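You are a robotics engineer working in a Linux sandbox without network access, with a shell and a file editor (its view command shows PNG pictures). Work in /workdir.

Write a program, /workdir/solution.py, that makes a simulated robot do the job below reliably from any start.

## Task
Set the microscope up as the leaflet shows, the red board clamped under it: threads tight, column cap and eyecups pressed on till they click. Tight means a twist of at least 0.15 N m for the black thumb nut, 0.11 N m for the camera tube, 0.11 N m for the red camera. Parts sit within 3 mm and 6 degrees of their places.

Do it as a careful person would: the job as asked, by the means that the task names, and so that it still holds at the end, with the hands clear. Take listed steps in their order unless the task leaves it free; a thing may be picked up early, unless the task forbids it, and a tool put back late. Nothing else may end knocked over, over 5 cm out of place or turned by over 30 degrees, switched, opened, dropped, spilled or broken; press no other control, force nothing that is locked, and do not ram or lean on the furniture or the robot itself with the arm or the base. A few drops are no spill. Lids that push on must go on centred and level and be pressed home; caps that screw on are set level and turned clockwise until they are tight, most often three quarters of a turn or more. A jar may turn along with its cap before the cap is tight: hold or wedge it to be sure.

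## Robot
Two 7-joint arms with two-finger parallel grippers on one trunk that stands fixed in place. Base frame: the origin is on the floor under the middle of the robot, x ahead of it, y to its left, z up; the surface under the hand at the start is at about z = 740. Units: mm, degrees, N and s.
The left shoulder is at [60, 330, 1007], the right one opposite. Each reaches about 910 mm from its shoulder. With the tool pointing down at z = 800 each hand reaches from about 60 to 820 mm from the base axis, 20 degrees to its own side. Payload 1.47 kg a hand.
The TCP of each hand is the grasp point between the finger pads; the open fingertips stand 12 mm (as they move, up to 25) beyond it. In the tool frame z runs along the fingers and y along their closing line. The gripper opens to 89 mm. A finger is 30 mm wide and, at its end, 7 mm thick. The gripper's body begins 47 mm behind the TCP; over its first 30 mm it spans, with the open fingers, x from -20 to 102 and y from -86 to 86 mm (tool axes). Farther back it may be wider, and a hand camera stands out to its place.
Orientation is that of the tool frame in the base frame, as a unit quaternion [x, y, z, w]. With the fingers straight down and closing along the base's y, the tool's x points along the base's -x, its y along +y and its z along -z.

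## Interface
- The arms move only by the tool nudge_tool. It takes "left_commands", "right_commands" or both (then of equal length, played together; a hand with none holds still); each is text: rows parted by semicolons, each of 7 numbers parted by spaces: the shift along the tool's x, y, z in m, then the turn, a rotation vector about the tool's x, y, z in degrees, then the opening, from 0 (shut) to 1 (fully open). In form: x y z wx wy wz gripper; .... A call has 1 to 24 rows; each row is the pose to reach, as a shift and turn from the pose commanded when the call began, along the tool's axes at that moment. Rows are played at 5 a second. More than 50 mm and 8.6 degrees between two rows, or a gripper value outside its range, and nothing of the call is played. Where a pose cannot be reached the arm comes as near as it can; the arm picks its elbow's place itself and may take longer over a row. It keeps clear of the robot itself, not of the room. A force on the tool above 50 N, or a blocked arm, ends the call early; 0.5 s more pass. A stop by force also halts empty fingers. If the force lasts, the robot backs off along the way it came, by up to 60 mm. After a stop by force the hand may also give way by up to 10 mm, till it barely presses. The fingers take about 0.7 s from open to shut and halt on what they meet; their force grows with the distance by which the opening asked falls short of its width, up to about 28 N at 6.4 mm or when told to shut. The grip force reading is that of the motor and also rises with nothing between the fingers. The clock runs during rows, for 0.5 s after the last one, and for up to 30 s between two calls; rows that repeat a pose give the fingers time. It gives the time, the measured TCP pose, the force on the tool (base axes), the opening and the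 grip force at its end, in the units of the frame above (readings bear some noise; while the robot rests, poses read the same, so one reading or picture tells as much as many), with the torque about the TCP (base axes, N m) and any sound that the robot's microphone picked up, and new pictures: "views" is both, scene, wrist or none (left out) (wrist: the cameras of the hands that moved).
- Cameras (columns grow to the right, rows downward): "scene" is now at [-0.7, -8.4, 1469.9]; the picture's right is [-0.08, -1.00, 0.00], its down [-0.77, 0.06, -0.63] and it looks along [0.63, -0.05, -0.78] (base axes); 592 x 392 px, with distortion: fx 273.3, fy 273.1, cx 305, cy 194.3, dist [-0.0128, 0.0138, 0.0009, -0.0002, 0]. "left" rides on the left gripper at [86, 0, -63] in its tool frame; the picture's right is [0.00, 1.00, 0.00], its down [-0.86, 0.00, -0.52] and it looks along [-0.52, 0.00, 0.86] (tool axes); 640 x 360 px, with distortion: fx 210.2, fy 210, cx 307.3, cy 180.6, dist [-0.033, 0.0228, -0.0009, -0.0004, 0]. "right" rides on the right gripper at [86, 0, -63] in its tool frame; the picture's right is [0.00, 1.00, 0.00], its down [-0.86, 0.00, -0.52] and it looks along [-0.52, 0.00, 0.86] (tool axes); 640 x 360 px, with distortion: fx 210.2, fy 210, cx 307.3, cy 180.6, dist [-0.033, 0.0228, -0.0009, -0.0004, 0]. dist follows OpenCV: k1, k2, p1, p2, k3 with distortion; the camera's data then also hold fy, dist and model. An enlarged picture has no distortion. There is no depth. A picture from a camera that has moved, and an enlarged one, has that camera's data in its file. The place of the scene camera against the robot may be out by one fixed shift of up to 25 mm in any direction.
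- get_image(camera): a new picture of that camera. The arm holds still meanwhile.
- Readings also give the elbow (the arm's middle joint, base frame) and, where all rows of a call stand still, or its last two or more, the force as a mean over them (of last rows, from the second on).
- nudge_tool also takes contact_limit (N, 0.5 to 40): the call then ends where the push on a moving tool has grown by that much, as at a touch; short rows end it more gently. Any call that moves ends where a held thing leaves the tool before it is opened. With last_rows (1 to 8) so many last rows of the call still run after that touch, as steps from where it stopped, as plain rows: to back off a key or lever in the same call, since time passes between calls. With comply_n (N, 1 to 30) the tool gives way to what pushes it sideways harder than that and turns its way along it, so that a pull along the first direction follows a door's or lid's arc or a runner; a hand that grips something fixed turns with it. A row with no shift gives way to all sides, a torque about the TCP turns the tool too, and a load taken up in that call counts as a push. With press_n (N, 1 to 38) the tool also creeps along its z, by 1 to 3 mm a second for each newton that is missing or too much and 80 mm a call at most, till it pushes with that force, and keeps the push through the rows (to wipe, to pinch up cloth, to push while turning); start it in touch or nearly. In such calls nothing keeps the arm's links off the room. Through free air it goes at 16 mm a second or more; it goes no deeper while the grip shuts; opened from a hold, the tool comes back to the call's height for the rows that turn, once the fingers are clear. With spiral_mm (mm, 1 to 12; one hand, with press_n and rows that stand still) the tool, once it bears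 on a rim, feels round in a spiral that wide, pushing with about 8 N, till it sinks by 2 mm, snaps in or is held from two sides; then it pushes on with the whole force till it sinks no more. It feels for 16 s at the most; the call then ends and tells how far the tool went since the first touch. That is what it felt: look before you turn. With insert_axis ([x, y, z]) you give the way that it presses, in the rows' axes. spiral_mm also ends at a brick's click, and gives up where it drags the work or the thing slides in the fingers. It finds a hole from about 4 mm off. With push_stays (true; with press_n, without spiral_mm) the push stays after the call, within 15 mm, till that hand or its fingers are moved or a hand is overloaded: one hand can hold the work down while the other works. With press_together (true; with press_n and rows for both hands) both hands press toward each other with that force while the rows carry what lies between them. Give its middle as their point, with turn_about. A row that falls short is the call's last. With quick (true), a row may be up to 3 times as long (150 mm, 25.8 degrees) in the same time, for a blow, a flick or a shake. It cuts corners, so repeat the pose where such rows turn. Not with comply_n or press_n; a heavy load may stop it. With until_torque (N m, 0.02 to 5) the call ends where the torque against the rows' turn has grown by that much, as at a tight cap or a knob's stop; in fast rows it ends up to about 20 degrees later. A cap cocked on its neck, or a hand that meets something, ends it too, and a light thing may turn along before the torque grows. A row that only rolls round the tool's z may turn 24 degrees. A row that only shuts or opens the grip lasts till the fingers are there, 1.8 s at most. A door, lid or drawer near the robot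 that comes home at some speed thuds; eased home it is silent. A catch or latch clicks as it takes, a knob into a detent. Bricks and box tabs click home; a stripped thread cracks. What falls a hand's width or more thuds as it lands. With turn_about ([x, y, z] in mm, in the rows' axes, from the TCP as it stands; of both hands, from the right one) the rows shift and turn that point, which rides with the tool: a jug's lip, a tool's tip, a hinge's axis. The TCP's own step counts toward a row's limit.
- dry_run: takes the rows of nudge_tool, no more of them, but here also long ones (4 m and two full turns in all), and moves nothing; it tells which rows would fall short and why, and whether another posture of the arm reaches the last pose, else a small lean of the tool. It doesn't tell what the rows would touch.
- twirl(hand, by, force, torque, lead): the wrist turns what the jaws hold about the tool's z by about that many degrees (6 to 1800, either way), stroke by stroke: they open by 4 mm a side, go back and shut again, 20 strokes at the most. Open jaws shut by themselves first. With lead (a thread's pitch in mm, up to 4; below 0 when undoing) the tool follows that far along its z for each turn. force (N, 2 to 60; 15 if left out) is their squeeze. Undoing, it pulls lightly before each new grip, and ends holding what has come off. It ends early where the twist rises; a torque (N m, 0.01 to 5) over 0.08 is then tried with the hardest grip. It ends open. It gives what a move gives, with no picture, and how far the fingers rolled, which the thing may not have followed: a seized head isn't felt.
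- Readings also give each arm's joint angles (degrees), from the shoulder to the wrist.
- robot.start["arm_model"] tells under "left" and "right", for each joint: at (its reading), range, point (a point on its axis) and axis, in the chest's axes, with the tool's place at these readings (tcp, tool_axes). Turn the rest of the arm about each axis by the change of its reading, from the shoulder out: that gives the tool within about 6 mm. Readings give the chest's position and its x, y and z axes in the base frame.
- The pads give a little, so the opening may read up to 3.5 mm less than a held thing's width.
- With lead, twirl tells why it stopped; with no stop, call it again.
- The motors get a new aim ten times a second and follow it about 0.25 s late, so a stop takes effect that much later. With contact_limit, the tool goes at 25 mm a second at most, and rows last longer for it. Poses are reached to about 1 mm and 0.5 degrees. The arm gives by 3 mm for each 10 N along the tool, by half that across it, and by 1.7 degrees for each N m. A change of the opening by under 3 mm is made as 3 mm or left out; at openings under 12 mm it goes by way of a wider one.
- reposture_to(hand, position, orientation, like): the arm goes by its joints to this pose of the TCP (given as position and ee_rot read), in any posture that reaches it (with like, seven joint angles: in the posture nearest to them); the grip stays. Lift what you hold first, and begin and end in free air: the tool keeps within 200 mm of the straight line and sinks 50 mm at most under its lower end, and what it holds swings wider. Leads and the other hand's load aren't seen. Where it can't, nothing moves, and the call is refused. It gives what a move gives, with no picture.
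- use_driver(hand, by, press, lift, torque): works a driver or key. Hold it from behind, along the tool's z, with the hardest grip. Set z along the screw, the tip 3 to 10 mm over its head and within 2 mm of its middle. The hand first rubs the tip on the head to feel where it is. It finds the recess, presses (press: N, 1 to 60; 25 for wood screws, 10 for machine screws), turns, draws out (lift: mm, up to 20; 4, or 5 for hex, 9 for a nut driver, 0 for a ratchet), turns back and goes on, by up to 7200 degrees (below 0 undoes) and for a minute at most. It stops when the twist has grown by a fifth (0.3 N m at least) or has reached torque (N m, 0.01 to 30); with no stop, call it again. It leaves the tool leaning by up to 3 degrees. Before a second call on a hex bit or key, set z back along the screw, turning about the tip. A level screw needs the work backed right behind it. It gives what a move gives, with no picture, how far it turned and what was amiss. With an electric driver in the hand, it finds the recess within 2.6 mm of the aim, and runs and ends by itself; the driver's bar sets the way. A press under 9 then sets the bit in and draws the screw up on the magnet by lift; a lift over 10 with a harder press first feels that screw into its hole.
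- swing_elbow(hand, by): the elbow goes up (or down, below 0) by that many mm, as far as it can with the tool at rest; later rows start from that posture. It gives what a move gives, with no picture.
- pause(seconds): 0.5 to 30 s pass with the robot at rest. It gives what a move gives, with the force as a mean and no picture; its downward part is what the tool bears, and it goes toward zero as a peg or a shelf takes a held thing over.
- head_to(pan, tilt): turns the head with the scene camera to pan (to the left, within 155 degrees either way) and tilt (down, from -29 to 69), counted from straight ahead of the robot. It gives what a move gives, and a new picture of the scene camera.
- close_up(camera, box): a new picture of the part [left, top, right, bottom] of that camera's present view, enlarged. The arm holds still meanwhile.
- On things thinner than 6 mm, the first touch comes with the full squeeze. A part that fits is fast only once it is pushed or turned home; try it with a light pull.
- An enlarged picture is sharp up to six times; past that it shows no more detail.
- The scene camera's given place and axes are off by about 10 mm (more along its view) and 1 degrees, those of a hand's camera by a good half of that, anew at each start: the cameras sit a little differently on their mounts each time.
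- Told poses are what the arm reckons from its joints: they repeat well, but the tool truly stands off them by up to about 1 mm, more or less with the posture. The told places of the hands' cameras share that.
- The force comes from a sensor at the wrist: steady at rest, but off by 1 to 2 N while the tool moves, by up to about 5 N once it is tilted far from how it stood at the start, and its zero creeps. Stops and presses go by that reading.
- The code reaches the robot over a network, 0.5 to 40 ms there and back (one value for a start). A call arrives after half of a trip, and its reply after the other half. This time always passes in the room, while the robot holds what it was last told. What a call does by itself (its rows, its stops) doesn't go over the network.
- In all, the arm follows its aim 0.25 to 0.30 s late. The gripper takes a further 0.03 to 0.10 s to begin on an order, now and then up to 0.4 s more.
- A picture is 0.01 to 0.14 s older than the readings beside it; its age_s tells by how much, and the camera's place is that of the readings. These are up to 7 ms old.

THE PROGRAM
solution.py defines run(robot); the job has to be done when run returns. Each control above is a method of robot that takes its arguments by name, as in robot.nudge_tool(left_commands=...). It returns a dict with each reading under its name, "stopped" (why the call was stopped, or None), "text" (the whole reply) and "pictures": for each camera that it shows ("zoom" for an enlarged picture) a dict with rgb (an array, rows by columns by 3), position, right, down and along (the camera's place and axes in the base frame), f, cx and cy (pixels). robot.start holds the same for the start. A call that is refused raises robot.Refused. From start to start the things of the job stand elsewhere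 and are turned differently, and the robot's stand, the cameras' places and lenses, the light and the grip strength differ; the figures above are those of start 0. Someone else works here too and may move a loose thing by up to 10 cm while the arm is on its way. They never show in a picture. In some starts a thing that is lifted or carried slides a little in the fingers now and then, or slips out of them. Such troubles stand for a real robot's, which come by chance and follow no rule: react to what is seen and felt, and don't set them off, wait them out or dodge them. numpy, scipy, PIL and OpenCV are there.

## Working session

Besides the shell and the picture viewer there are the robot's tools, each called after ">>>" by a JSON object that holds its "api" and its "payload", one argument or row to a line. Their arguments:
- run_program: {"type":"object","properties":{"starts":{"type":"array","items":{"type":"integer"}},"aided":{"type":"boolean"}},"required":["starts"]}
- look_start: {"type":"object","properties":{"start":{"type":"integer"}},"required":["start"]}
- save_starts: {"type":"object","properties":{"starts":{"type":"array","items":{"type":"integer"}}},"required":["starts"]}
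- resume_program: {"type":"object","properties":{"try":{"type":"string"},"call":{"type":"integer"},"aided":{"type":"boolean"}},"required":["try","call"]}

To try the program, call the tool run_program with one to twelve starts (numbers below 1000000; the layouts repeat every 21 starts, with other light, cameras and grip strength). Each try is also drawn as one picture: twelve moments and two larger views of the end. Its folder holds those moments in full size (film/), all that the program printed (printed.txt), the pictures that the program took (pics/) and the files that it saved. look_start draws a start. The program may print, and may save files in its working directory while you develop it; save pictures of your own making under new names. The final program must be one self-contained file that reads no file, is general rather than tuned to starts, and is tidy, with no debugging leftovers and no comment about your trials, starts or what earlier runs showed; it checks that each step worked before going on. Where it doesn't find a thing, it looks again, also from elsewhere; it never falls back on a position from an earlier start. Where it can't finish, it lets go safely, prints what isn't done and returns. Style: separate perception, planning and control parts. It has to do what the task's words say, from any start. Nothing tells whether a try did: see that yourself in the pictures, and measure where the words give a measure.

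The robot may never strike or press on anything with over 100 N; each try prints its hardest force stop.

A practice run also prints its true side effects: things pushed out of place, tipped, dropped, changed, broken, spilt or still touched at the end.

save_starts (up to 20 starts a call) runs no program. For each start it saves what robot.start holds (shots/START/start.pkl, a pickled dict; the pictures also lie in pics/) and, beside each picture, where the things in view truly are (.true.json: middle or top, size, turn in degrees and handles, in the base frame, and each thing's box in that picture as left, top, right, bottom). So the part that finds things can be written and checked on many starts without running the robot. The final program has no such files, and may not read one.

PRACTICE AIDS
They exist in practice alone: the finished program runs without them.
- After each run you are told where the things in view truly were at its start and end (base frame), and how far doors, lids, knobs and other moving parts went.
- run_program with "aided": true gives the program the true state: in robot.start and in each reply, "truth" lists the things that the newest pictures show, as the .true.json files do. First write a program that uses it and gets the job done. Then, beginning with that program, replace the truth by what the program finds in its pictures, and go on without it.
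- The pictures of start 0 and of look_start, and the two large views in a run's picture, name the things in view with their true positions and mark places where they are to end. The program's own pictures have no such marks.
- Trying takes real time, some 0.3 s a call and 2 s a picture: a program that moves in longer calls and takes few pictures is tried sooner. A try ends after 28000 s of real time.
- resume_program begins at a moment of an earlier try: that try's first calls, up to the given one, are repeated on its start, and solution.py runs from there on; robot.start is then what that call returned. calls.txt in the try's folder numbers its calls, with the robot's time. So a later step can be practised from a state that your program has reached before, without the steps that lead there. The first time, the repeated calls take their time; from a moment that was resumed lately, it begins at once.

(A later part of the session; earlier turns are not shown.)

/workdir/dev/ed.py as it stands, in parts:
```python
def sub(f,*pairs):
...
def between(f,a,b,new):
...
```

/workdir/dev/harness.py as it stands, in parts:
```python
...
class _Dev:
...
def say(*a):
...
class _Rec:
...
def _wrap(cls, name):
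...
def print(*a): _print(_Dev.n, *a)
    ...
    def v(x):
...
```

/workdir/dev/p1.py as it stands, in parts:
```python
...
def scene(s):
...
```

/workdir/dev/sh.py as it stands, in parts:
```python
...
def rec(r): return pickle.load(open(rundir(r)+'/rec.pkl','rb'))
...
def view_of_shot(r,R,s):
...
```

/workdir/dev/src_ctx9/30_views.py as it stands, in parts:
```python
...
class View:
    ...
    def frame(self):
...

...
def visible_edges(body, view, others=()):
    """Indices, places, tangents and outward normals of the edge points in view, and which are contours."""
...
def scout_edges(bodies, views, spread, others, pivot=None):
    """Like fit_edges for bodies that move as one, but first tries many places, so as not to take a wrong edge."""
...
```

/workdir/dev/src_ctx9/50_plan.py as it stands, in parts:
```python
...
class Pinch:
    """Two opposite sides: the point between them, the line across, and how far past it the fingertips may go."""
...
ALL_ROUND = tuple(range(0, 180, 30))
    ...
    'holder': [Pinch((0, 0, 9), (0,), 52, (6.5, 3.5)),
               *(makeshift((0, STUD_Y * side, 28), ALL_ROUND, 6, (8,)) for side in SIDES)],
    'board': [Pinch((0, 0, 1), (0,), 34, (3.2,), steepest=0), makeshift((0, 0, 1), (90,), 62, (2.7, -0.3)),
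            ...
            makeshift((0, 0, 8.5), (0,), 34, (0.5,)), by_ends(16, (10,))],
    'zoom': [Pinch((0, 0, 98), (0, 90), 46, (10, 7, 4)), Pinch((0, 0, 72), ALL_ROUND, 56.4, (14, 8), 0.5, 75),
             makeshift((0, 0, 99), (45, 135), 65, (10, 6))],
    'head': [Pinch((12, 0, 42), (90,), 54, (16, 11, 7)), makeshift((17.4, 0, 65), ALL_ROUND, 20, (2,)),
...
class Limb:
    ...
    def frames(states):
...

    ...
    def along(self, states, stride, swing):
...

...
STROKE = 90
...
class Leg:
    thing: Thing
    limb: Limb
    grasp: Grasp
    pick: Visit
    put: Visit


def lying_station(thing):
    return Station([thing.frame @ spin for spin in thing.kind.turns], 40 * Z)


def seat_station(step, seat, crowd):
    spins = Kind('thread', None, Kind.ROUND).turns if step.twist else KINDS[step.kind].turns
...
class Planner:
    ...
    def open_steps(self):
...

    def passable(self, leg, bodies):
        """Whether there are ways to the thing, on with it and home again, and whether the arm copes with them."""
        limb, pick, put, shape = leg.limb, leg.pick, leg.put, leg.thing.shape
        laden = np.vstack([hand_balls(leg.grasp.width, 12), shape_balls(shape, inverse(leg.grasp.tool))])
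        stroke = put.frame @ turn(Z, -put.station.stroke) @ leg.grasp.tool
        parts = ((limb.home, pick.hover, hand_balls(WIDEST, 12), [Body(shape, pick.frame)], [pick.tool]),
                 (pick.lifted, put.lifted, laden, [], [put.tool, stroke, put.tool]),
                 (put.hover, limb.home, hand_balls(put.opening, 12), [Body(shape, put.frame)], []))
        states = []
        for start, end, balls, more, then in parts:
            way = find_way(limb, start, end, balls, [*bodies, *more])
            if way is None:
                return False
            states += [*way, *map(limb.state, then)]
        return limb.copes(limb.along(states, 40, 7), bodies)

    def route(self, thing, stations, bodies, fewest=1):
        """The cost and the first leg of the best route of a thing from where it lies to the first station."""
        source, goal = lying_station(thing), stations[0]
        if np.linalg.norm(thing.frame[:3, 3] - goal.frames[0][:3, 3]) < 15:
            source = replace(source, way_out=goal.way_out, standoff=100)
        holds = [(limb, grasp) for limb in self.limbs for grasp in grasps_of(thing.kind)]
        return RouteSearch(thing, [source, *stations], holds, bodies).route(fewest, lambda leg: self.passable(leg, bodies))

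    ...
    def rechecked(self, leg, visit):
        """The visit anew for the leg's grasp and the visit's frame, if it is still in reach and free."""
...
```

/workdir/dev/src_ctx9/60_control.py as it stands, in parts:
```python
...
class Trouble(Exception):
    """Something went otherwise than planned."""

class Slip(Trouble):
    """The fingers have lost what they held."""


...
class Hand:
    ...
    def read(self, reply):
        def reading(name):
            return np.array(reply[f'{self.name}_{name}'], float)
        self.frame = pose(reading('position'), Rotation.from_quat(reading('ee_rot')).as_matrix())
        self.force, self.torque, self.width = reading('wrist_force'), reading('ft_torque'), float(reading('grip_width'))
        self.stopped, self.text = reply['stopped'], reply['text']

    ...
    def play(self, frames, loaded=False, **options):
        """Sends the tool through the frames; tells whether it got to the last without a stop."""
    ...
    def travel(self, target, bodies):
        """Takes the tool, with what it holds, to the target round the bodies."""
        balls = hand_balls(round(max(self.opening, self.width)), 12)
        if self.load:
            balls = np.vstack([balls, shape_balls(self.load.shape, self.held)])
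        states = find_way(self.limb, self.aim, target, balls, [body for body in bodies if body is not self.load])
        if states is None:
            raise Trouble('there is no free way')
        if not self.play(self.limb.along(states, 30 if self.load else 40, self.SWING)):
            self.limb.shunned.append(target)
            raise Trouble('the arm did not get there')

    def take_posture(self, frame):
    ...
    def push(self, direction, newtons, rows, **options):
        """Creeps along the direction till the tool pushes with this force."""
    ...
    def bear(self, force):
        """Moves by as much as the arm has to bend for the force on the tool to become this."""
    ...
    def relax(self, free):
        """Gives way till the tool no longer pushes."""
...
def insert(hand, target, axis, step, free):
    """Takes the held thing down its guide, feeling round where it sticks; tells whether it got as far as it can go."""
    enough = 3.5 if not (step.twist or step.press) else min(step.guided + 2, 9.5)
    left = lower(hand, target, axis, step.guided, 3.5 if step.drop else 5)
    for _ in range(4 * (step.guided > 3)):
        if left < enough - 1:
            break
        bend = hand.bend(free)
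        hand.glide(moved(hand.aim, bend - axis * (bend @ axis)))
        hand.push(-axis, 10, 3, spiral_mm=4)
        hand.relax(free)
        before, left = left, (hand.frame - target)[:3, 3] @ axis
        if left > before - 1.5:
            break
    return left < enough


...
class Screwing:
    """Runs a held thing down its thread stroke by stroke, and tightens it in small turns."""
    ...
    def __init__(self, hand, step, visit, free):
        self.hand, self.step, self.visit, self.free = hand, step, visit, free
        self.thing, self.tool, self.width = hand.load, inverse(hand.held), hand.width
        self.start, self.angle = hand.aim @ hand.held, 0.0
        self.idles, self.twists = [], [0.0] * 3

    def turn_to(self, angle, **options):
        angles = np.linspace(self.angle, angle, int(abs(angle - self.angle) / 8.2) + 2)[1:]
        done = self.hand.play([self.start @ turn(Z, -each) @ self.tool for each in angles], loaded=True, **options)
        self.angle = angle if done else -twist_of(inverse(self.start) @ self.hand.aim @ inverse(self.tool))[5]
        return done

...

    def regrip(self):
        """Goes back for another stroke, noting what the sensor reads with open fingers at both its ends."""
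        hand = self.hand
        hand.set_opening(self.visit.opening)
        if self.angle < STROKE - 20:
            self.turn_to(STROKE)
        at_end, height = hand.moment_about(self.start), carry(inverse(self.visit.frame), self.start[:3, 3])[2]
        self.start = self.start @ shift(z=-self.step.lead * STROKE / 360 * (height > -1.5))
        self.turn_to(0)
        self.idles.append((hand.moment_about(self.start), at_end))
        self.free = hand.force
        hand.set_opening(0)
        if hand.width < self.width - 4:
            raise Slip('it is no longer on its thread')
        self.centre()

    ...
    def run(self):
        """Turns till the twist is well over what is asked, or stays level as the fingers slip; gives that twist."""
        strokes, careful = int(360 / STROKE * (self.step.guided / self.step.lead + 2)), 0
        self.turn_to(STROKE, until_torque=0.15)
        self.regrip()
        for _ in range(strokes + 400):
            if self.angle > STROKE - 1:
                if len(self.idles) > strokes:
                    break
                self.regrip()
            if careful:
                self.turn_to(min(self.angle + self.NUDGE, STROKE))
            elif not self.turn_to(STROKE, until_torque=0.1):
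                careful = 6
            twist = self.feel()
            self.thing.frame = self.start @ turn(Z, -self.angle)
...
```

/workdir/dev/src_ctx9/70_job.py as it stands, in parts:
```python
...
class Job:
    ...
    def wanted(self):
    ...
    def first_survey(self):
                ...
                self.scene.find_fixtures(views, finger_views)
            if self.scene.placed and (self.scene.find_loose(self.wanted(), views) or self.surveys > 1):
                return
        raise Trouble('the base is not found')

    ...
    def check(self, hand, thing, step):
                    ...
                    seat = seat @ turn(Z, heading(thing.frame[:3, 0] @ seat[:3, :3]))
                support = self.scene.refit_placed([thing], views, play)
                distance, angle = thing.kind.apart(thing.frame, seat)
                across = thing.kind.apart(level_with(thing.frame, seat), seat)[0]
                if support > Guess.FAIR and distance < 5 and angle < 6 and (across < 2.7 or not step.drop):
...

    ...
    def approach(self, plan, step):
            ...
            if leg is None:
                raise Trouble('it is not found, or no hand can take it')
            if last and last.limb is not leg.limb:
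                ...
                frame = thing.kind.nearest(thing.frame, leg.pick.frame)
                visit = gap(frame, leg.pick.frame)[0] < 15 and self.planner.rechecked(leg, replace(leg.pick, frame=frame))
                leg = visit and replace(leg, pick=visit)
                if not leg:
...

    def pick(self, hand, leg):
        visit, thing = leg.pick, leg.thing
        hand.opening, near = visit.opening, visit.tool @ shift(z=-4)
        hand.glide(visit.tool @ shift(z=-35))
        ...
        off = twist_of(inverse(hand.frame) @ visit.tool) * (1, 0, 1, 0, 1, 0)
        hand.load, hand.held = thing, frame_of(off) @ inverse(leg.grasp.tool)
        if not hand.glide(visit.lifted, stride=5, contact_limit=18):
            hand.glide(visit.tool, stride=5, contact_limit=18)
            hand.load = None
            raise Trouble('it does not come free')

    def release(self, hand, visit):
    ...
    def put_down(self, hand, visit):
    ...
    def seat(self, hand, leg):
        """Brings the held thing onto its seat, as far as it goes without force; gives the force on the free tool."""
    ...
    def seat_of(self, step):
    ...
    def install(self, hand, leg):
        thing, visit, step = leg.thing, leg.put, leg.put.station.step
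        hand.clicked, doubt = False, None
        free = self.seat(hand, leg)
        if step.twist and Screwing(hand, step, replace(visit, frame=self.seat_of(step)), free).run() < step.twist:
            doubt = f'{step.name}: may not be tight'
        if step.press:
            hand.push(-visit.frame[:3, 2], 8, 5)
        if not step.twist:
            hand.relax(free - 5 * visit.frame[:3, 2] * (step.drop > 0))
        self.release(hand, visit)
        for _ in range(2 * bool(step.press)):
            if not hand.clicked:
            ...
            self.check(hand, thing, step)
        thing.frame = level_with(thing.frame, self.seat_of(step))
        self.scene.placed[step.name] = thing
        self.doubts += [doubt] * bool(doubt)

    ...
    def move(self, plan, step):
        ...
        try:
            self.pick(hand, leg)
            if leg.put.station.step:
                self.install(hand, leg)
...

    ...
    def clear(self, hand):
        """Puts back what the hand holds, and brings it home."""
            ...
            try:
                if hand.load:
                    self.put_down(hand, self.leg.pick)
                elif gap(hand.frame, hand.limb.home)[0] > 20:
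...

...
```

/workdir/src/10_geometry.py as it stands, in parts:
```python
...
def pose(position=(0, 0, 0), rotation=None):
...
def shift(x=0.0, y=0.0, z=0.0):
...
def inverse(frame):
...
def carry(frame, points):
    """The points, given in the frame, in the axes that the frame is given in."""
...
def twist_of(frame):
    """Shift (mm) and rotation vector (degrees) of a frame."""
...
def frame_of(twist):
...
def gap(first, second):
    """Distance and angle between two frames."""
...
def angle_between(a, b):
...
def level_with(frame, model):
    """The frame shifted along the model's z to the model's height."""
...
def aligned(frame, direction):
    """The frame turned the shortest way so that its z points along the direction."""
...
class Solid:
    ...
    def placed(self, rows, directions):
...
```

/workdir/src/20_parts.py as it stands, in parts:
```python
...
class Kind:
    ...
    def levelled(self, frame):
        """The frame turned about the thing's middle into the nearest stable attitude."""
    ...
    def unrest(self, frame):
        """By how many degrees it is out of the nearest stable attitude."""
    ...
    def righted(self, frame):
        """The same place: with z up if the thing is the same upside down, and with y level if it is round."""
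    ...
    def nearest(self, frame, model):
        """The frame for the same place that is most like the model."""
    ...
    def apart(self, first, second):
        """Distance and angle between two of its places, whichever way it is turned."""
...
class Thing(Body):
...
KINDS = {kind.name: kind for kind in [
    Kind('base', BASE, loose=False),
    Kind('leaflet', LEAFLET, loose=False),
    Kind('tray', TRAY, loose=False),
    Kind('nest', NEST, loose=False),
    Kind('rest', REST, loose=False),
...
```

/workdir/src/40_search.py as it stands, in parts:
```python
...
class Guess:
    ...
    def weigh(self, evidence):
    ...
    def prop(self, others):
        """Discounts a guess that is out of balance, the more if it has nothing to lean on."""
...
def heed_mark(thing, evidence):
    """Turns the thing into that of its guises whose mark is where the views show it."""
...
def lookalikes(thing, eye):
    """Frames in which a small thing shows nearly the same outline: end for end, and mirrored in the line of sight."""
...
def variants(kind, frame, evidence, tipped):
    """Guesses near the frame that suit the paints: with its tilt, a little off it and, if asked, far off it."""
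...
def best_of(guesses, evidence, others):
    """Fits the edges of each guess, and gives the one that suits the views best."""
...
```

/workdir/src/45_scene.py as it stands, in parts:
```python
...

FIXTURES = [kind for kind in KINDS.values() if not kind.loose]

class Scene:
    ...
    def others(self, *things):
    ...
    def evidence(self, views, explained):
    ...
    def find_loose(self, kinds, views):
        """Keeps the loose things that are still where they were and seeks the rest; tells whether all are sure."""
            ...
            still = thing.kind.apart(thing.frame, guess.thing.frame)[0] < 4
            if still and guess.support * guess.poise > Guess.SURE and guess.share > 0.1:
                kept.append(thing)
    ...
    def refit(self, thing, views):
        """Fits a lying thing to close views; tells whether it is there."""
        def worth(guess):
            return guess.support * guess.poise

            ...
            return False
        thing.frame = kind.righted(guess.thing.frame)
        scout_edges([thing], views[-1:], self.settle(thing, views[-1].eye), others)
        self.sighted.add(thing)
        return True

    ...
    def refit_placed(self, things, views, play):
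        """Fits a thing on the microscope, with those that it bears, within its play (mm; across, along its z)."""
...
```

```bash
cd /workdir/dev; cat lg.sh lc.sh; cat sh.py; cat p4.py; cat ed.py
```

```text
#!/bin/bash
# lg.sh RUN [from-pattern] [to-pattern]
f=$(ls -d /workdir/runs/$1* | head -1)/log.txt
sed -n "/${2:-== }/,/${3:-ZZZZ}/p" $f | grep -v '^ *File\|^    \|^Traceback' | cut -c1-${W:-300}
#!/bin/bash
# condensed log: drops free moves
W=${W:-230} ./lg.sh "$1" "$2" "$3" | grep -v "repos\|mounts\|survey [0-9]" | awk '/^  #/ && !/[{|]/ && !/ [lr]1 / {next} {print}' | sed "s/stops so far: [0-9]*, the hardest at [0-9]* N//; s/{'contact_limit': \([0-9]*\)}/c\1/; s/stopped in row \([0-9]*\) ([a-z]* hand):/row\1/; s/ nudge//; s/ shot / s/" | cut -c1-${W:-230}
"""sh.py RUN shot... [raw] [gN] : overlays of logged fits"""
from lib import *
from PIL import Image
def rundir(r): return sorted(glob.glob('/workdir/runs/%s*'%r))[0]
def rec(r): return pickle.load(open(rundir(r)+'/rec.pkl','rb'))
def zooms(r): return sorted(glob.glob(rundir(r)+'/pics/*_zoom.png'),key=lambda f:int(f.split('/')[-1].split('_')[0]))
def view_of_shot(r,R,s):
    Zs=zooms(r); n=sum(x[0]=='close_up' for x in R['replies'])
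    p=dict(s['meta'][0]); p['rgb']=np.array(Image.open(Zs[len(Zs)-n+s['index']]).convert('RGB'))
    c=Camera(p,pose()); c.offset=np.zeros(3); c.mount[:]=s['mount']; return View(p,c,s['meta'][1])
if __name__=='__main__':
    r=sys.argv[1]; R=rec(r); ims=[]; g=1.3
    if 'rp' in sys.argv: R['shots']=pickle.load(open('/tmp/shots.pkl','rb'))
    for a in sys.argv[2:]:
        if a[0]=='g': g=float(a[1:])
    for a in sys.argv[2:]:
        if not a[0].isdigit(): continue
        s=R['shots'][int(a.rstrip('r'))]; v=view_of_shot(r,R,s); T=[Thing(KINDS[n],f) for n,f in s['things']]; O=[Thing(KINDS[n],f) for n,f in s['others']]
        im=overlay(v,[] if a[-1]=='r' else T,others=O,gain=g); cv2.putText(im,'%s %s #%d'%(a,s['tag'],s['n']),(4,14),0,.5,(255,255,0),1); ims.append(im)
    mont(ims,min(len(ims),3 if len(ims)!=4 else 2))
"""p4.py RUN STEP [shot]: replays the planning of a step with the scene of a state or of a survey shot"""
from sh import *
import lib, collections
def world(r,step,shot=None):
    R=rec(r); st=R['states'][step]; sc=Scene(); sc.outline=np.array(st['outline'])
    sc.things=[Thing(KINDS[n],np.array(f)) for n,f in st['things']]; sc.placed={k:sc.things[i] for k,i in st['placed'].items()}
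    if shot is not None:
        s=R['shots'][shot]; T=[Thing(KINDS[n],f) for n,f in s['things']+s['others']]
        sc.placed={k:min((t for t in T if t.kind is p.kind),key=lambda t:np.linalg.norm(t.centre-p.centre)) for k,p in sc.placed.items()}; sc.things=T
    for t in sc.things: t.frame=frame_of(twist_of(t.frame))
    S=R['start']; limbs=[Limb(n,Joints(S['arm_model'][n],S['chest position'])) for n in ('left','right')]
    return sc,Planner(limbs,sc),[s for s in STEPS if s.name==step][0]
def desc(l):
    def v(x):
        s=l.limb.state(x.tool); return '(%d,%d,%d l%d r%d o%d)'%(*x.frame[:3,3],np.hypot(*s[3:5]),l.limb.roll(x.tool)[1],x.opening)
    return '%s w%d g%d/%.1f %s>%s'%(l.limb.name,l.grasp.width,angle_between(l.grasp.tool[:3,2],-Z),l.grasp.cost,v(l.pick),v(l.put))
def trace(verbose=True):
    why=[]; ow=lib.find_way; oc=Limb.copes; op=Planner.passable; orr=RouteSearch.route
    def fw(*a):
        r=ow(*a); why.append('way' if r is not None else 'NOWAY'); return r
    def cp(s,frames,bodies):
        r=oc(s,frames,bodies)
        if not r:
            A,P=(np.array(t) for t in zip(*s.joints.follow(frames))); sp=np.minimum(A-s.joints.low,s.joints.high-A); i,j=np.unravel_index(sp.argmin(),sp.shape)
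            fa=np.insert(np.linspace(P[:,4],P[:,3],7,axis=1),3,55,axis=2)
            why.append('spare %.0f j%d=%.0f @%.0f%% j6min %.0f clear %.0f room %.0f'%(sp.min(),j+1,A[i,j],100*i/len(A),A[:,5].min(),clearance(fa,bodies,30).min(),clearance(fa,s.UNSEEN_ROOM,30).min()))
        return r
    def ps(s,leg,b):
        why.clear(); t=time.time(); r=op(s,leg,b)
        if verbose: print('   ','ok ' if r else 'BAD',desc(leg),' '.join(why),'%.1fs'%(time.time()-t),flush=True)
        return r
    def rt(s,*a):
        t=time.time(); print('  route',s.kind.name,len(s.stations),'stations; holds at source',np.isfinite(s.costs[0]).sum(),'goal',np.isfinite(s.costs[1]).sum(),flush=True); r=orr(s,*a); print('  ->%.1f'%r[0],r[1] and desc(r[1]),'visits',len(s.visits),'left at source',np.isfinite(s.costs[0]).sum(),'%.0fs'%(time.time()-t),flush=True); return r
    lib.find_way=fw; Limb.copes=cp; Planner.passable=ps; RouteSearch.route=rt
if __name__=='__main__':
    sc,P,step=world(sys.argv[1],sys.argv[2],int(sys.argv[3]) if len(sys.argv)>3 else None); trace()
    for t in P.things_for(step)[:1]:
        print(t.kind.name,t.centre,'tilt',angle_between(t.frame[:3,2],Z),'near',[(o.kind.name,o.centre.round()) for o in sc.others(t) if o.distance([t.centre])[0]<110])
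        P.first_leg(t,step,sc.others(t))
def sub(f,*pairs):
    p='/workdir/'+(f if '/' in f else 'src/'+f); s=open(p).read()
    for a,b in zip(pairs[::2],pairs[1::2]):
        assert s.count(a)==1,(f,s.count(a),a)
        s=s.replace(a,b)
    open(p,'w').write(s)
def between(f,a,b,new):
    "replace from a up to (not including) b"
    p='/workdir/'+(f if '/' in f else 'src/'+f); s=open(p).read()
    assert s.count(a)==1,(f,s.count(a),a)
    i=s.index(a); j=s.index(b,i+len(a)) if b else len(s)
    open(p,'w').write(s[:i]+new+s[j:])
```

```bash
cd /workdir/runs; ls | tail -15; for d in 020_start*; do echo $d; grep -A0 -E "^== |TRUTH" $d/log.txt | awk '/^==/{s=$2" "$3} /TRUTH/{if (s ~ /clamp|nut/) print "   ",s,$0}' | sed 's/TRUTH//' | grep -oE "^ +[a-z]+ [a-z]+|(holder|clamp|board)[_0-9a-z]* [-0-9.,]+ y[-0-9.]+ t[-0-9.]+" | tr '\n' ' ' | sed 's/    /\n    /g' | tail -3 | cut -c1-220; echo; done 2>/dev/null | head -60
```

```text
019_start0
019_start1
019_start5
020_start0
020_start1
020_start10
020_start11
020_start2
020_start3
020_start4
020_start5
020_start6
020_start7
020_start8
020_start9
020_start0
     right clamp holder 603,-90,777 y-90 t0 board 603,-89,776 y-90 t0 clamp 603,-46,780 y92 t0 clamp 603,-134,780 y-90 t0
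     left nut holder 602,-90,777 y-90 t0 board 602,-89,776 y-91 t0 clamp 603,-46,780 y90 t1 clamp 603,-133,780 y-96 t0
     right nut holder 602,-89,777 y-90 t0 board 603,-89,776 y-90 t0 clamp 603,-46,780 y90 t1 clamp 603,-132,780 y-96 t1 

020_start1
     right clamp holder 602,-39,777 y90 t0 board 602,-40,776 y-90 t0 clamp 603,4,780 y92 t0 clamp 602,-82,780 y-90 t0
     left nut holder 602,-40,777 y90 t0 board 602,-39,776 y-90 t0 clamp 602,4,780 y90 t1 clamp 603,-83,780 y-96 t0
     right nut holder 602,-39,777 y90 t0 board 603,-39,776 y-90 t0 clamp 602,4,780 y90 t1 clamp 604,-82,780 y-95 t1 

020_start10
     right clamp holder 602,-40,777 y-90 t0 board 602,-40,776 y-90 t0 clamp 601,4,780 y88 t0 clamp 601,-83,780 y-89 t0
     left nut holder 602,-40,777 y-90 t0 board 602,-40,776 y-90 t0 clamp 602,4,780 y90 t1 clamp 603,-83,780 y-96 t0
     right nut holder 602,-40,777 y-90 t0 board 602,-40,776 y-91 t0 clamp 602,4,780 y89 t1 clamp 603,-83,780 y-96 t1 

020_start11
     right clamp holder 602,61,777 y-90 t0 board 602,61,776 y-90 t0 clamp 601,105,780 y-90 t0 clamp 602,18,780 y-89 t0
     left nut holder 602,60,777 y-90 t0 board 602,61,776 y-91 t0 clamp 602,105,780 y-92 t1 clamp 603,17,780 y-96 t0
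     right nut holder 602,61,777 y-90 t0 board 602,61,776 y-90 t0 clamp 601,105,780 y-91 t1 clamp 603,18,780 y-95 t0 

020_start2
     right clamp holder 602,-39,777 y-90 t0 board 602,-40,776 y-90 t0 clamp 602,4,780 y90 t0 clamp 602,-83,780 y-89 t0
     left nut holder 602,-40,777 y-90 t0 board 602,-40,776 y-91 t0 clamp 603,4,780 y89 t1 clamp 603,-83,780 y-96 t0
     right nut holder 602,-39,777 y-90 t0 board 602,-39,776 y-91 t0 clamp 603,4,780 y89 t1 clamp 603,-83,780 y-96 t1 

020_start3
     right clamp holder 602,-90,777 y90 t0 board 602,-90,776 y-90 t0 clamp 601,-47,780 y89 t0 clamp 601,-134,780 y-90 t0
     left nut holder 602,-89,777 y90 t0 board 602,-89,776 y-91 t0 clamp 602,-46,780 y87 t1 clamp 603,-133,780 y-96 t0
     right nut holder 602,-90,777 y90 t0 board 602,-90,776 y-91 t0 clamp 602,-47,780 y87 t1 clamp 603,-133,780 y-96 t1 

020_start4

020_start5
     right clamp holder 602,60,777 y90 t0 board 602,60,776 y-90 t0 clamp 602,104,780 y90 t0 clamp 602,16,780 y90 t0
     left nut holder 602,60,777 y90 t0 board 602,60,776 y-91 t0 clamp 603,104,780 y93 t1 clamp 603,17,780 y84 t0
     right nut holder 615,29,786 y42 t13 board 615,29,785 y-138 t13 clamp 647,59,786 y45 t12 clamp 583,0,792 y37 t13 

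020_start6
     right clamp holder 602,-40,777 y-90 t0 board 602,-40,776 y-90 t0 clamp 602,4,780 y90 t0 clamp 602,-83,780 y90 t0
     left nut holder 602,-40,777 y-90 t0 board 602,-39,776 y-91 t0 clamp 602,4,780 y89 t1 clamp 603,-83,780 y84 t0
     right nut holder 602,-40,777 y-90 t0 board 602,-40,776 y-91 t0 clamp 602,4,780 y89 t1 clamp 603,-83,780 y84 t1 

020_start7
     right clamp holder 602,-40,777 y90 t0 board 602,-40,776 y90 t0 clamp 603,-85,780 y90 t0 clamp 603,3,780 y91 t0
     left nut holder 602,-39,777 y90 t0 board 602,-40,776 y90 t0 clamp 602,-83,780 y89 t1 clamp 601,4,780 y84 t0
     right nut holder 602,-40,777 y90 t0 board 602,-40,776 y89 t0 clamp 602,-84,780 y88 t1 clamp 601,3,780 y84 t1 

020_start8

    left clamp holder 602,-40,777 y90 t0 board 602,-40,776 y-90 t0 clamp 602,4,780 y-90 t0
     right clamp holder 602,-40,777 y90 t0 board 602,-40,776 y-90 t0 clamp 602,4,780 y-90 t0 

020_start9
     right clamp holder 602,61,777 y-90 t0 board 602,61,776 y-90 t0 clamp 602,105,780 y-92 t0 clamp 602,16,780 y90 t0
     left nut holder 602,61,777 y-90 t0 board 602,61,776 y-91 t0 clamp 602,104,780 y-93 t1 clamp 603,17,780 y84 t0
     right nut holder 602,60,777 y-90 t0 board 602,60,776 y-90 t0 clamp 602,103,780 y-93 t1 clamp 604,17,780 y85 t1 
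```

```bash
cd /workdir/dev; rm -rf src_ctx10; cp -r ../src src_ctx10; cat > /tmp/e1.py <<'EOF'
from ed import *
# marks
sub('45_scene.py', """        thing.frame = kind.righted(guess.thing.frame)
        scout_edges([thing], views[-1:]""", """        thing.frame = kind.righted(guess.thing.frame)
        heed_mark(thing, evidence)
        scout_edges([thing], views[-1:]""",
"if still and guess.support * guess.poise > Guess.SURE and guess.share > 0.1:",
"if still and guess.support * guess.poise > Guess.SURE and guess.share > 0.1 and thing.kind in missing:")
sub('70_job.py', """                support = self.scene.refit_placed([thing], views, play)
""", """                support = self.scene.refit_placed([thing], views, play)
                heed_mark(thing, self.scene.evidence(views, self.scene.others(thing)))
""",
"""                visit = gap(frame, leg.pick.frame)[0] < 15 and self.planner.rechecked(leg, replace(leg.pick, frame=frame))
""", """                near = np.less(gap(frame, leg.pick.frame), (15, 30)).all()
                visit = near and self.planner.rechecked(leg, replace(leg.pick, frame=frame))
""",
"""        thing.frame = level_with(thing.frame, self.seat_of(step))
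        self.scene.placed""", """        seat = self.seat_of(step)
        thing.frame = level_with(thing.kind.nearest(thing.frame, seat), seat)
        self.scene.placed""",
"raise Trouble('it is not found, or no hand can take it')", "raise NoLeg('it is not found, or no hand can take it')",
"""                self.scene.find_loose(self.wanted(), views)

    # ----- the steps""", """                self.scene.find_loose(self.wanted() + [KINDS[step.kind]] * isinstance(trouble, NoLeg), views)

    # ----- the steps""",
# in-place screwing
"""    def pick(self, hand, leg):
        visit, thing = leg.pick, leg.thing
""", """    def grip(self, hand, leg):
        visit, thing = leg.pick, leg.thing
""",
"""        hand.load, hand.held = thing, frame_of(off) @ inverse(leg.grasp.tool)
        if not""", """        hand.load, hand.held = thing, frame_of(off) @ inverse(leg.grasp.tool)

    def lift(self, hand, visit):
        if not""",
"""        hand.clicked, doubt = False, None
        free = self.seat(hand, leg)
        if step.twist and Screwing(hand, step, replace(visit, frame=self.seat_of(step)), free).run() < step.twist:
            doubt = f'{step.name}: may not be tight'
        if step.press:
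            hand.push(-visit.frame[:3, 2], 8, 5)
        if not step.twist:
            hand.relax(free - 5 * visit.frame[:3, 2] * (step.drop > 0))
        self.release(hand, visit)
""", """        hand.clicked, doubt, twist = False, None, 0.0
        free = hand.force if leg.in_place else self.seat(hand, leg)
        if step.press:
            hand.push(-visit.frame[:3, 2], 8, 5)
        if step.twist:
            twist = Screwing(hand, step, replace(visit, frame=self.seat_of(step)), free).run()
        else:
            hand.relax(free - 5 * visit.frame[:3, 2] * (step.drop > 0))
        self.release(hand, visit)
        if twist < step.twist and not leg.in_place:
            raise Trouble('it is not tight')
        if twist < step.twist:
            doubt = f'{step.name}: may not be tight'
""",
"""            self.pick(hand, leg)
            if leg.put""", """            self.grip(hand, leg)
            if not leg.in_place:
                self.lift(hand, leg.pick)
            if leg.put""",
"""                if hand.load:
                    self.put_down(hand, self.leg.pick)""", """                if hand.load and not self.planner.is_guided(hand.load, self.leg.put.station.step, True):
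                    self.put_down(hand, self.leg.pick)""")
sub('60_control.py', """class Slip(Trouble):""", '''class NoLeg(Trouble):
    """No way is known to move a thing on."""


class Slip(Trouble):''',
"""        self.stopped, self.text = reply""", """        self.elbow, self.stopped, self.text = reading('elbow'), reply""",
"""        if not self.play(self.limb.along(states, 30 if self.load else 40, self.SWING)):
            self.limb.shunned.append(target)
            raise Trouble('the arm did not get there')
""", """        frames = self.limb.along(states, 30 if self.load else 40, self.SWING)
        for part in np.array_split(frames, 3 if angle_between(target[:3, 2], -Z) > 40 else 1):
            if not self.play(part):
                self.limb.shunned.append(target)
                raise Trouble('the arm did not get there')
            if self.elbow[2] < self.limb.shoulder[2]:
                with suppress(self.robot.Refused):
                    self.read(self.robot.swing_elbow(hand=self.name, by=80))
""",
"""    for _ in range(4 * (step.guided > 3)):
        if left < enough - 1:
            break
""", """    for _ in range(4 * (step.guided > 3)):
        if not enough - 1 < left < step.guided + 3.5 or astray():
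            break
""",
"""    enough = 3.5 if not""", """    def astray():
        return gap(level_with(hand.frame, pose(target[:3, 3]) @ aligned(pose(), axis)), target)[0] > 4.5

    enough = 3.5 if not""",
"    return left < enough\n", "    return left < enough and not astray()\n",
"""    def turn_to(self, angle, **options):
        angles = np.linspace(self.angle, angle, int(abs(angle - self.angle) / 8.2) + 2)[1:]""",
"""    def turn_to(self, angle, pace=8.2, **options):
        angles = np.linspace(self.angle, angle, int(abs(angle - self.angle) / pace) + 2)[1:]""",
"""        self.start = self.start @ shift(z=-self.step.lead * STROKE / 360 * (height > -1.5))
""", """        sinks = self.step.lead * STROKE / 360
        self.start = self.start @ shift(z=-sinks * (height > -1.5 or self.first[2] - height < min(7.5, self.first[2] + 3)))
""",
"""        self.start, self.angle = hand.aim @ hand.held, 0.0
""", """        self.start, self.first, self.angle = None, None, 0.0
""",
"""    def regrip(self):""", '''    def engage(self):
        """Makes the first stroke slowly and under a light push, so that the thread takes."""
        hand, axis = self.hand, self.visit.frame[:3, 2]
        for _ in range(3):
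            if abs((hand.force - self.free) @ axis - 3.5) > 1.5:
                hand.bear(self.free + 4 * axis)
        self.start = hand.aim @ hand.held
        self.first = carry(inverse(self.visit.frame), self.start[:3, 3])
        self.turn_to(STROKE, 4, until_torque=0.15)

    def regrip(self):''',
"""        self.turn_to(STROKE, until_torque=0.15)
        self.regrip()
""", """        self.engage()
        careful = 6 * (self.angle < STROKE)
        self.regrip()
""",
"""strokes, careful = int(360 / STROKE * (self.step.guided / self.step.lead + 2)), 0""", "strokes = int(360 / STROKE * (self.step.guided / self.step.lead + 2))")
sub('50_plan.py', """    put: Visit

""", '''    put: Visit

    @property
    def in_place(self):
        """Whether the thing is on its thread already, and so is only turned on."""
        return self.pick.station.step is not None

''',
"""        if np.linalg.norm(thing.frame[:3, 3] - goal.frames[0][:3, 3]) < 15:
""", """        if self.is_guided(thing, goal.step, True):
            source = replace(goal, frames=[level_with(frame, thing.frame) for frame in goal.frames], standoff=100)
            stations = [source]
        elif np.linalg.norm(thing.frame[:3, 3] - goal.frames[0][:3, 3]) < 15:
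""",
"""    def passable(self, leg, bodies):""", '''    def is_guided(self, thing, step, threaded=False):
        """Whether the thing stands on the guide, or on the thread, of a step that is due."""
        if step is not self.open_steps()[0] or threaded and not step.twist:
            return False
        off = inverse(self.scene.placed[step.parent].frame @ step.seat) @ thing.frame
        return np.hypot(*off[:2, 3]) < 4 and -6 < off[2, 3] < step.guided and angle_between(off[:3, 2], Z) < 10

    def passable(self, leg, bodies):''',
"ALL_ROUND, 6, (8,)) for side", "ALL_ROUND, 6, (8, 4, 1)) for side",
"""Pinch((0, 0, 72), ALL_ROUND, 56.4, (14, 8), 0.5, 75),
""", """Pinch((0, 0, 72), ALL_ROUND, 56.4, (14, 8), 0.5, 42),
             Pinch((0, 0, 51.5), ALL_ROUND, 65.5, (14, 8), 5, 105, False),
""")
EOF
PYTHONPATH=. python3 /tmp/e1.py; grep -n "def lose" -A 10 ../src/70_job.py
```

```text
268:    def lose(self, hand, leg):
269-        """Forgets where a thing that has slipped is, unless it can only have gone down its guide."""
270-        thing, step, hand.load = leg.thing, leg.put.station.step, None
271-        off = carry(inverse(leg.put.frame), thing.frame[:3, 3])
272-        if step and np.hypot(*off[:2]) < 5 and off[2] < step.guided:
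273-            thing.frame = leg.put.frame @ shift(z=-step.drop)
274-        elif thing in self.scene.things:
275-            self.scene.things.remove(thing)
276-
277-    def clear(self, hand):
278-        """Puts back what the hand holds, and brings it home."""
```

```bash
cd /workdir/dev; cat > /tmp/e2.py <<'EOF'
from ed import *
sub('60_control.py', """        sinks = self.step.lead * STROKE / 360
        self.start = self.start @ shift(z=-sinks * (height > -1.5 or self.first[2] - height < min(7.5, self.first[2] + 3)))
""", """        self.start = self.start @ shift(z=-self.step.lead * STROKE / 360 * (height > -1.5))
""", "        self.start, self.first, self.angle = None, None, 0.0\n", "        self.start, self.angle = hand.aim @ hand.held, 0.0\n",
"        self.first = carry(inverse(self.visit.frame), self.start[:3, 3])\n", "")
between('70_job.py', "        off = carry(inverse(leg.put.frame), thing.frame[:3, 3])", "\n    def clear(self, hand):", """        if not self.planner.is_guided(thing, step):
            self.scene.things = self.scene.others(thing)
        elif not step.twist:
            thing.frame = leg.put.frame @ shift(z=-step.drop)
""")
between('45_scene.py', "        def worth(guess):", "        thing.frame = kind.righted(guess.thing.frame)", """        def scouted(frame, spread):
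            trial = Thing(kind, frame)
            return Guess(trial, support=scout_edges([trial], views, np.array(spread), others)).weigh(evidence).prop(others)

        def worth(guess):
            return guess.support * guess.poise

        def credit(guess):
            return max(guess.support - 0.15, 0) * guess.poise * len(visible_edges(guess.thing, views[-1], others)[0])

        kind, others = thing.kind, self.others(thing)
        evidence = self.evidence(views, others)
        frames = [thing.frame, kind.levelled(thing.frame)][:1 + (kind.unrest(thing.frame) > 1.5)]
        guess = max((scouted(frame, (2.5, 2.5, 1.5, 1.5, 1.5, 3)) for frame in frames), key=worth)
        if worth(guess) < Guess.CLEAR:
            rivals = variants(kind, thing.frame, evidence, True)
            best_of(rivals, evidence, others)
            guess = max([guess, *(rival for rival in rivals if worth(rival) > 1.15 * worth(guess))], key=worth)
        if thing not in self.sighted or worth(guess) < Guess.CLEAR:
            rivals = [scouted(frame, (2.5, 2.5, 2.5, 6, 6, 3)) for frame in lookalikes(guess.thing, views[-1].eye)]
            LOOK.append([(round(g.support, 2), round(g.poise, 1), round(credit(g)), round(g.share, 2), round(angle_between(g.thing.frame[:3, 2], Z))) for g in [guess, *rivals]])
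            guess = max([guess, *(rival for rival in rivals if credit(rival) > 1.15 * credit(guess))], key=credit)
        if guess.support < (Guess.FAIR if guess.share > 0.02 else Guess.CLEAR):
            return False
""")
sub('45_scene.py', "FIXTURES = [", "LOOK = []\nFIXTURES = [")
EOF
PYTHONPATH=. python3 /tmp/e2.py; cat lib.py | head -30; cat > la.py <<'EOF'
"""la.py RUN... : lookalike test over the logged 'lie' shots of small things"""
from sh import *
import lib
for r in sys.argv[1:]:
    R=rec(r); S=R['shots']
    for i,s in enumerate(S):
        if not s['tag'].startswith('lie'): continue
        k=KINDS[s['things'][0][0]]
        if k.shape.radius>=30 or k.reversible: continue
        f,n=s['prior']; v=view_of_shot(r,R,s); v.camera.table_colour=s['colour']
        sc=Scene(); sc.outline=np.array(list(R['states'].values())[0]['outline']); t=Thing(k,frame_of(twist_of(f))); sc.things=[t]+[Thing(KINDS[a],frame_of(twist_of(b))) for a,b in s['others']]
        lib.LOOK.clear(); t0=time.time(); ok=sc.refit(t,[v]); d=k.apart(t.frame,frame_of(twist_of(s['things'][0][1])))
        L=lib.LOOK[0]; m=max(x[2] for x in L[1:])/max(L[0][2],1)
        print(r[4:],i,k.name,n,ok,'%.1fs'%(time.time()-t0),'d%.1f a%.0f'%d,'ratio %.2f'%m,'CHANGED' if d[1]>10 else '',[tuple(float(y) for y in x) for x in L] if m>0.8 or d[1]>10 else '',flush=True)
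EOF
export OMP_NUM_THREADS=1 OPENBLAS_NUM_THREADS=1; (python3 la.py 020_start5 020_start11 020_start9 020_start0 020_start2 020_start10 020_start3 020_start6 020_start7 > /tmp/la.txt 2>&1 &) ; cat > x_clamp.py <<'EOF'

def _clamps(tag):
    T = _Dev.job.hands['left'].robot.get_image(camera='scene'); t = T['time']; T = T['truth']; T = T['things'] if isinstance(T, dict) else T
    say('   T', tag, 't%.0f' % t, '; '.join('%s %g,%g,%g y%g t%g' % (t['name'].split()[-1], *t['centre'], t.get('yaw', 0), t.get('tilt', 0)) for t in T if t['name'].split()[-1] in ('clamp', 'holder', 'board', 'nut') and t['centre'][2] > 770))
@_wrap(Screwing, 'regrip')
def _(old, s):
    if len(s.log) < 6 or len(s.log) % 3 == 0 or len(s.log) > 21: _clamps('before regrip %d' % len(s.log))
    return old(s)
@_wrap(Screwing, 'run')
def _(old, s):
    _clamps('start'); r = old(s); _clamps('end'); return r
@_wrap(Job, 'seat')
def _(old, s, *a):
    _clamps('before seat'); return old(s, *a)
EOF
python3 build.py dev until=sleeve "from=020_start3:left nut" extra=x_clamp.py
```

```text
import glob,sys,pickle,time,json
sys.path.insert(0,'/workdir/dev')
def load_src(ns,upto='99'):
    for f in sorted(glob.glob('/workdir/src/*.py')):
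        if f.split('/')[-1][:2]<=upto: exec(compile(open(f).read(),f,'exec'),ns)
load_src(globals())
from mont import mont
np.set_printoptions(precision=2,suppress=True,linewidth=170)
def log(n): return pickle.load(open(glob.glob('/workdir/runs/%03d_*/log.pkl'%n)[0],'rb'))
def overlay(view,bodies,k=1,crop=None,others=(),flip=True,gain=1.0):
    im=cv2.resize((255*(view.rgb/255.)**(1/gain)).astype(np.uint8),None,fx=k,fy=k,interpolation=cv2.INTER_CUBIC); al=[]
    for b in bodies:
        i,l,t,_,_=visible_edges(b,view,[o for o in list(bodies)+list(others) if o is not b])
        if not len(l): continue
        P=carry(b.frame,l); uv=view.project(P); al.append(uv)
        d=t@b.frame[:3,:3].T*b.shape.spacing*.2
        for a,c in zip(view.project(P-d),view.project(P+d)):
            cv2.line(im,tuple(np.round(((a+.5)*k-.5)*16).astype(int).tolist()),tuple(np.round(((c+.5)*k-.5)*16).astype(int).tolist()),(0,255,0),1,cv2.LINE_AA,4)
    if crop and al:
        uv=np.vstack(al); c=(uv.min(0)+uv.max(0))/2*k; h=max((uv.max(0)-uv.min(0)).max()*k/2*1.12,20)
        s=crop/2/h; im=cv2.warpAffine(im,np.array([[s,0,crop/2-s*c[0]],[0,s,crop/2-s*c[1]]]),(crop,crop),flags=cv2.INTER_AREA if s<1 else cv2.INTER_LINEAR)
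    return im[::-1,::-1].copy() if flip else im
resume try 020_start3 call 126
```

>>> {"api": "resume_program", "payload": {
  "try": "020_start3",
  "call": 126,
  "aided": true
}}

```text
start 3: the program ran to its end; ended at 249 s after 10 calls; force stops 0; side effects: ms nut1 is still touched; picture: runs/021_start3/film.png
truly, at the start (base frame, mm): blue board holder middle [664.0, -289.0, 757.0], turned 93.0 degrees; red logic board middle [543.0, -279.0, 755.0], turned -91.0 degrees; toe clamp middle [542.0, -359.0, 757.0], turned -91.0 degrees; toe clamp middle [541.0, -426.0, 757.0], turned -91.0 degrees; height sleeve middle [829.0, -50.0, 795.0], turned -96.0 degrees; focus arm middle [767.0, 360.0, 776.0], turned -154.0 degrees; zoom body middle [807.0, 111.0, 794.0], turned -121.0 degrees; binocular head middle [582.0, 142.0, 791.0], turned -90.0 degrees; eyepiece middle [527.0, 351.0, 764.0], turned 125.0 degrees; eyepiece middle [466.0, 31.0, 764.0], turned 20.0 degrees; spot lamp middle [625.0, -517.0, 787.0], turned 112.0 degrees; spot lamp middle [689.0, -449.0, 787.0], turned 176.0 degrees; black thumb nut middle [748.0, -421.0, 746.0], turned -15.0 degrees; black thumb nut middle [776.0, -151.0, 746.0], turned 100.0 degrees; column cap middle [489.0, -458.0, 754.0], turned -56.0 degrees; rubber eyecup middle [767.0, -275.0, 747.0], turned 138.0 degrees
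truly, at the end (base frame, mm): blue board holder middle [602.0, -90.0, 777.0], turned 90.0 degrees; red logic board middle [602.0, -90.0, 776.0], turned -90.0 degrees; toe clamp middle [601.0, -47.0, 780.0], turned 89.0 degrees; toe clamp middle [601.0, -134.0, 780.0], turned -90.0 degrees; height sleeve middle [829.0, -50.0, 795.0], turned -96.0 degrees; focus arm middle [767.0, 360.0, 776.0], turned -154.0 degrees; zoom body middle [807.0, 111.0, 794.0], turned -121.0 degrees; binocular head middle [582.0, 142.0, 791.0], turned -90.0 degrees; eyepiece middle [527.0, 351.0, 764.0], turned 125.0 degrees; eyepiece middle [466.0, 31.0, 764.0], turned 20.0 degrees; spot lamp middle [625.0, -517.0, 787.0], turned 112.0 degrees; spot lamp middle [689.0, -449.0, 787.0], turned 176.0 degrees; black thumb nut middle [748.0, -421.0, 746.0], turned -15.0 degrees; black thumb nut middle [776.0, -150.0, 787.0], turned 101.0 degrees; column cap middle [489.0, -458.0, 754.0], turned -56.0 degrees; rubber eyecup middle [767.0, -275.0, 747.0], turned 138.0 degrees
136 ~~~~^^^^^^^^^^^^^^^
  File "solution.py", line 2799, in _clamps
    T = _Dev.job.hands['left'].robot.get_image(camera='scene'); t = T['time']; T = T['truth']; T = T['things'] if isinstance(T, dict) else T
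                                                                    ~^^^^^^^^
KeyError: 'time'

136 calls 136 placed 4 real 209s
```

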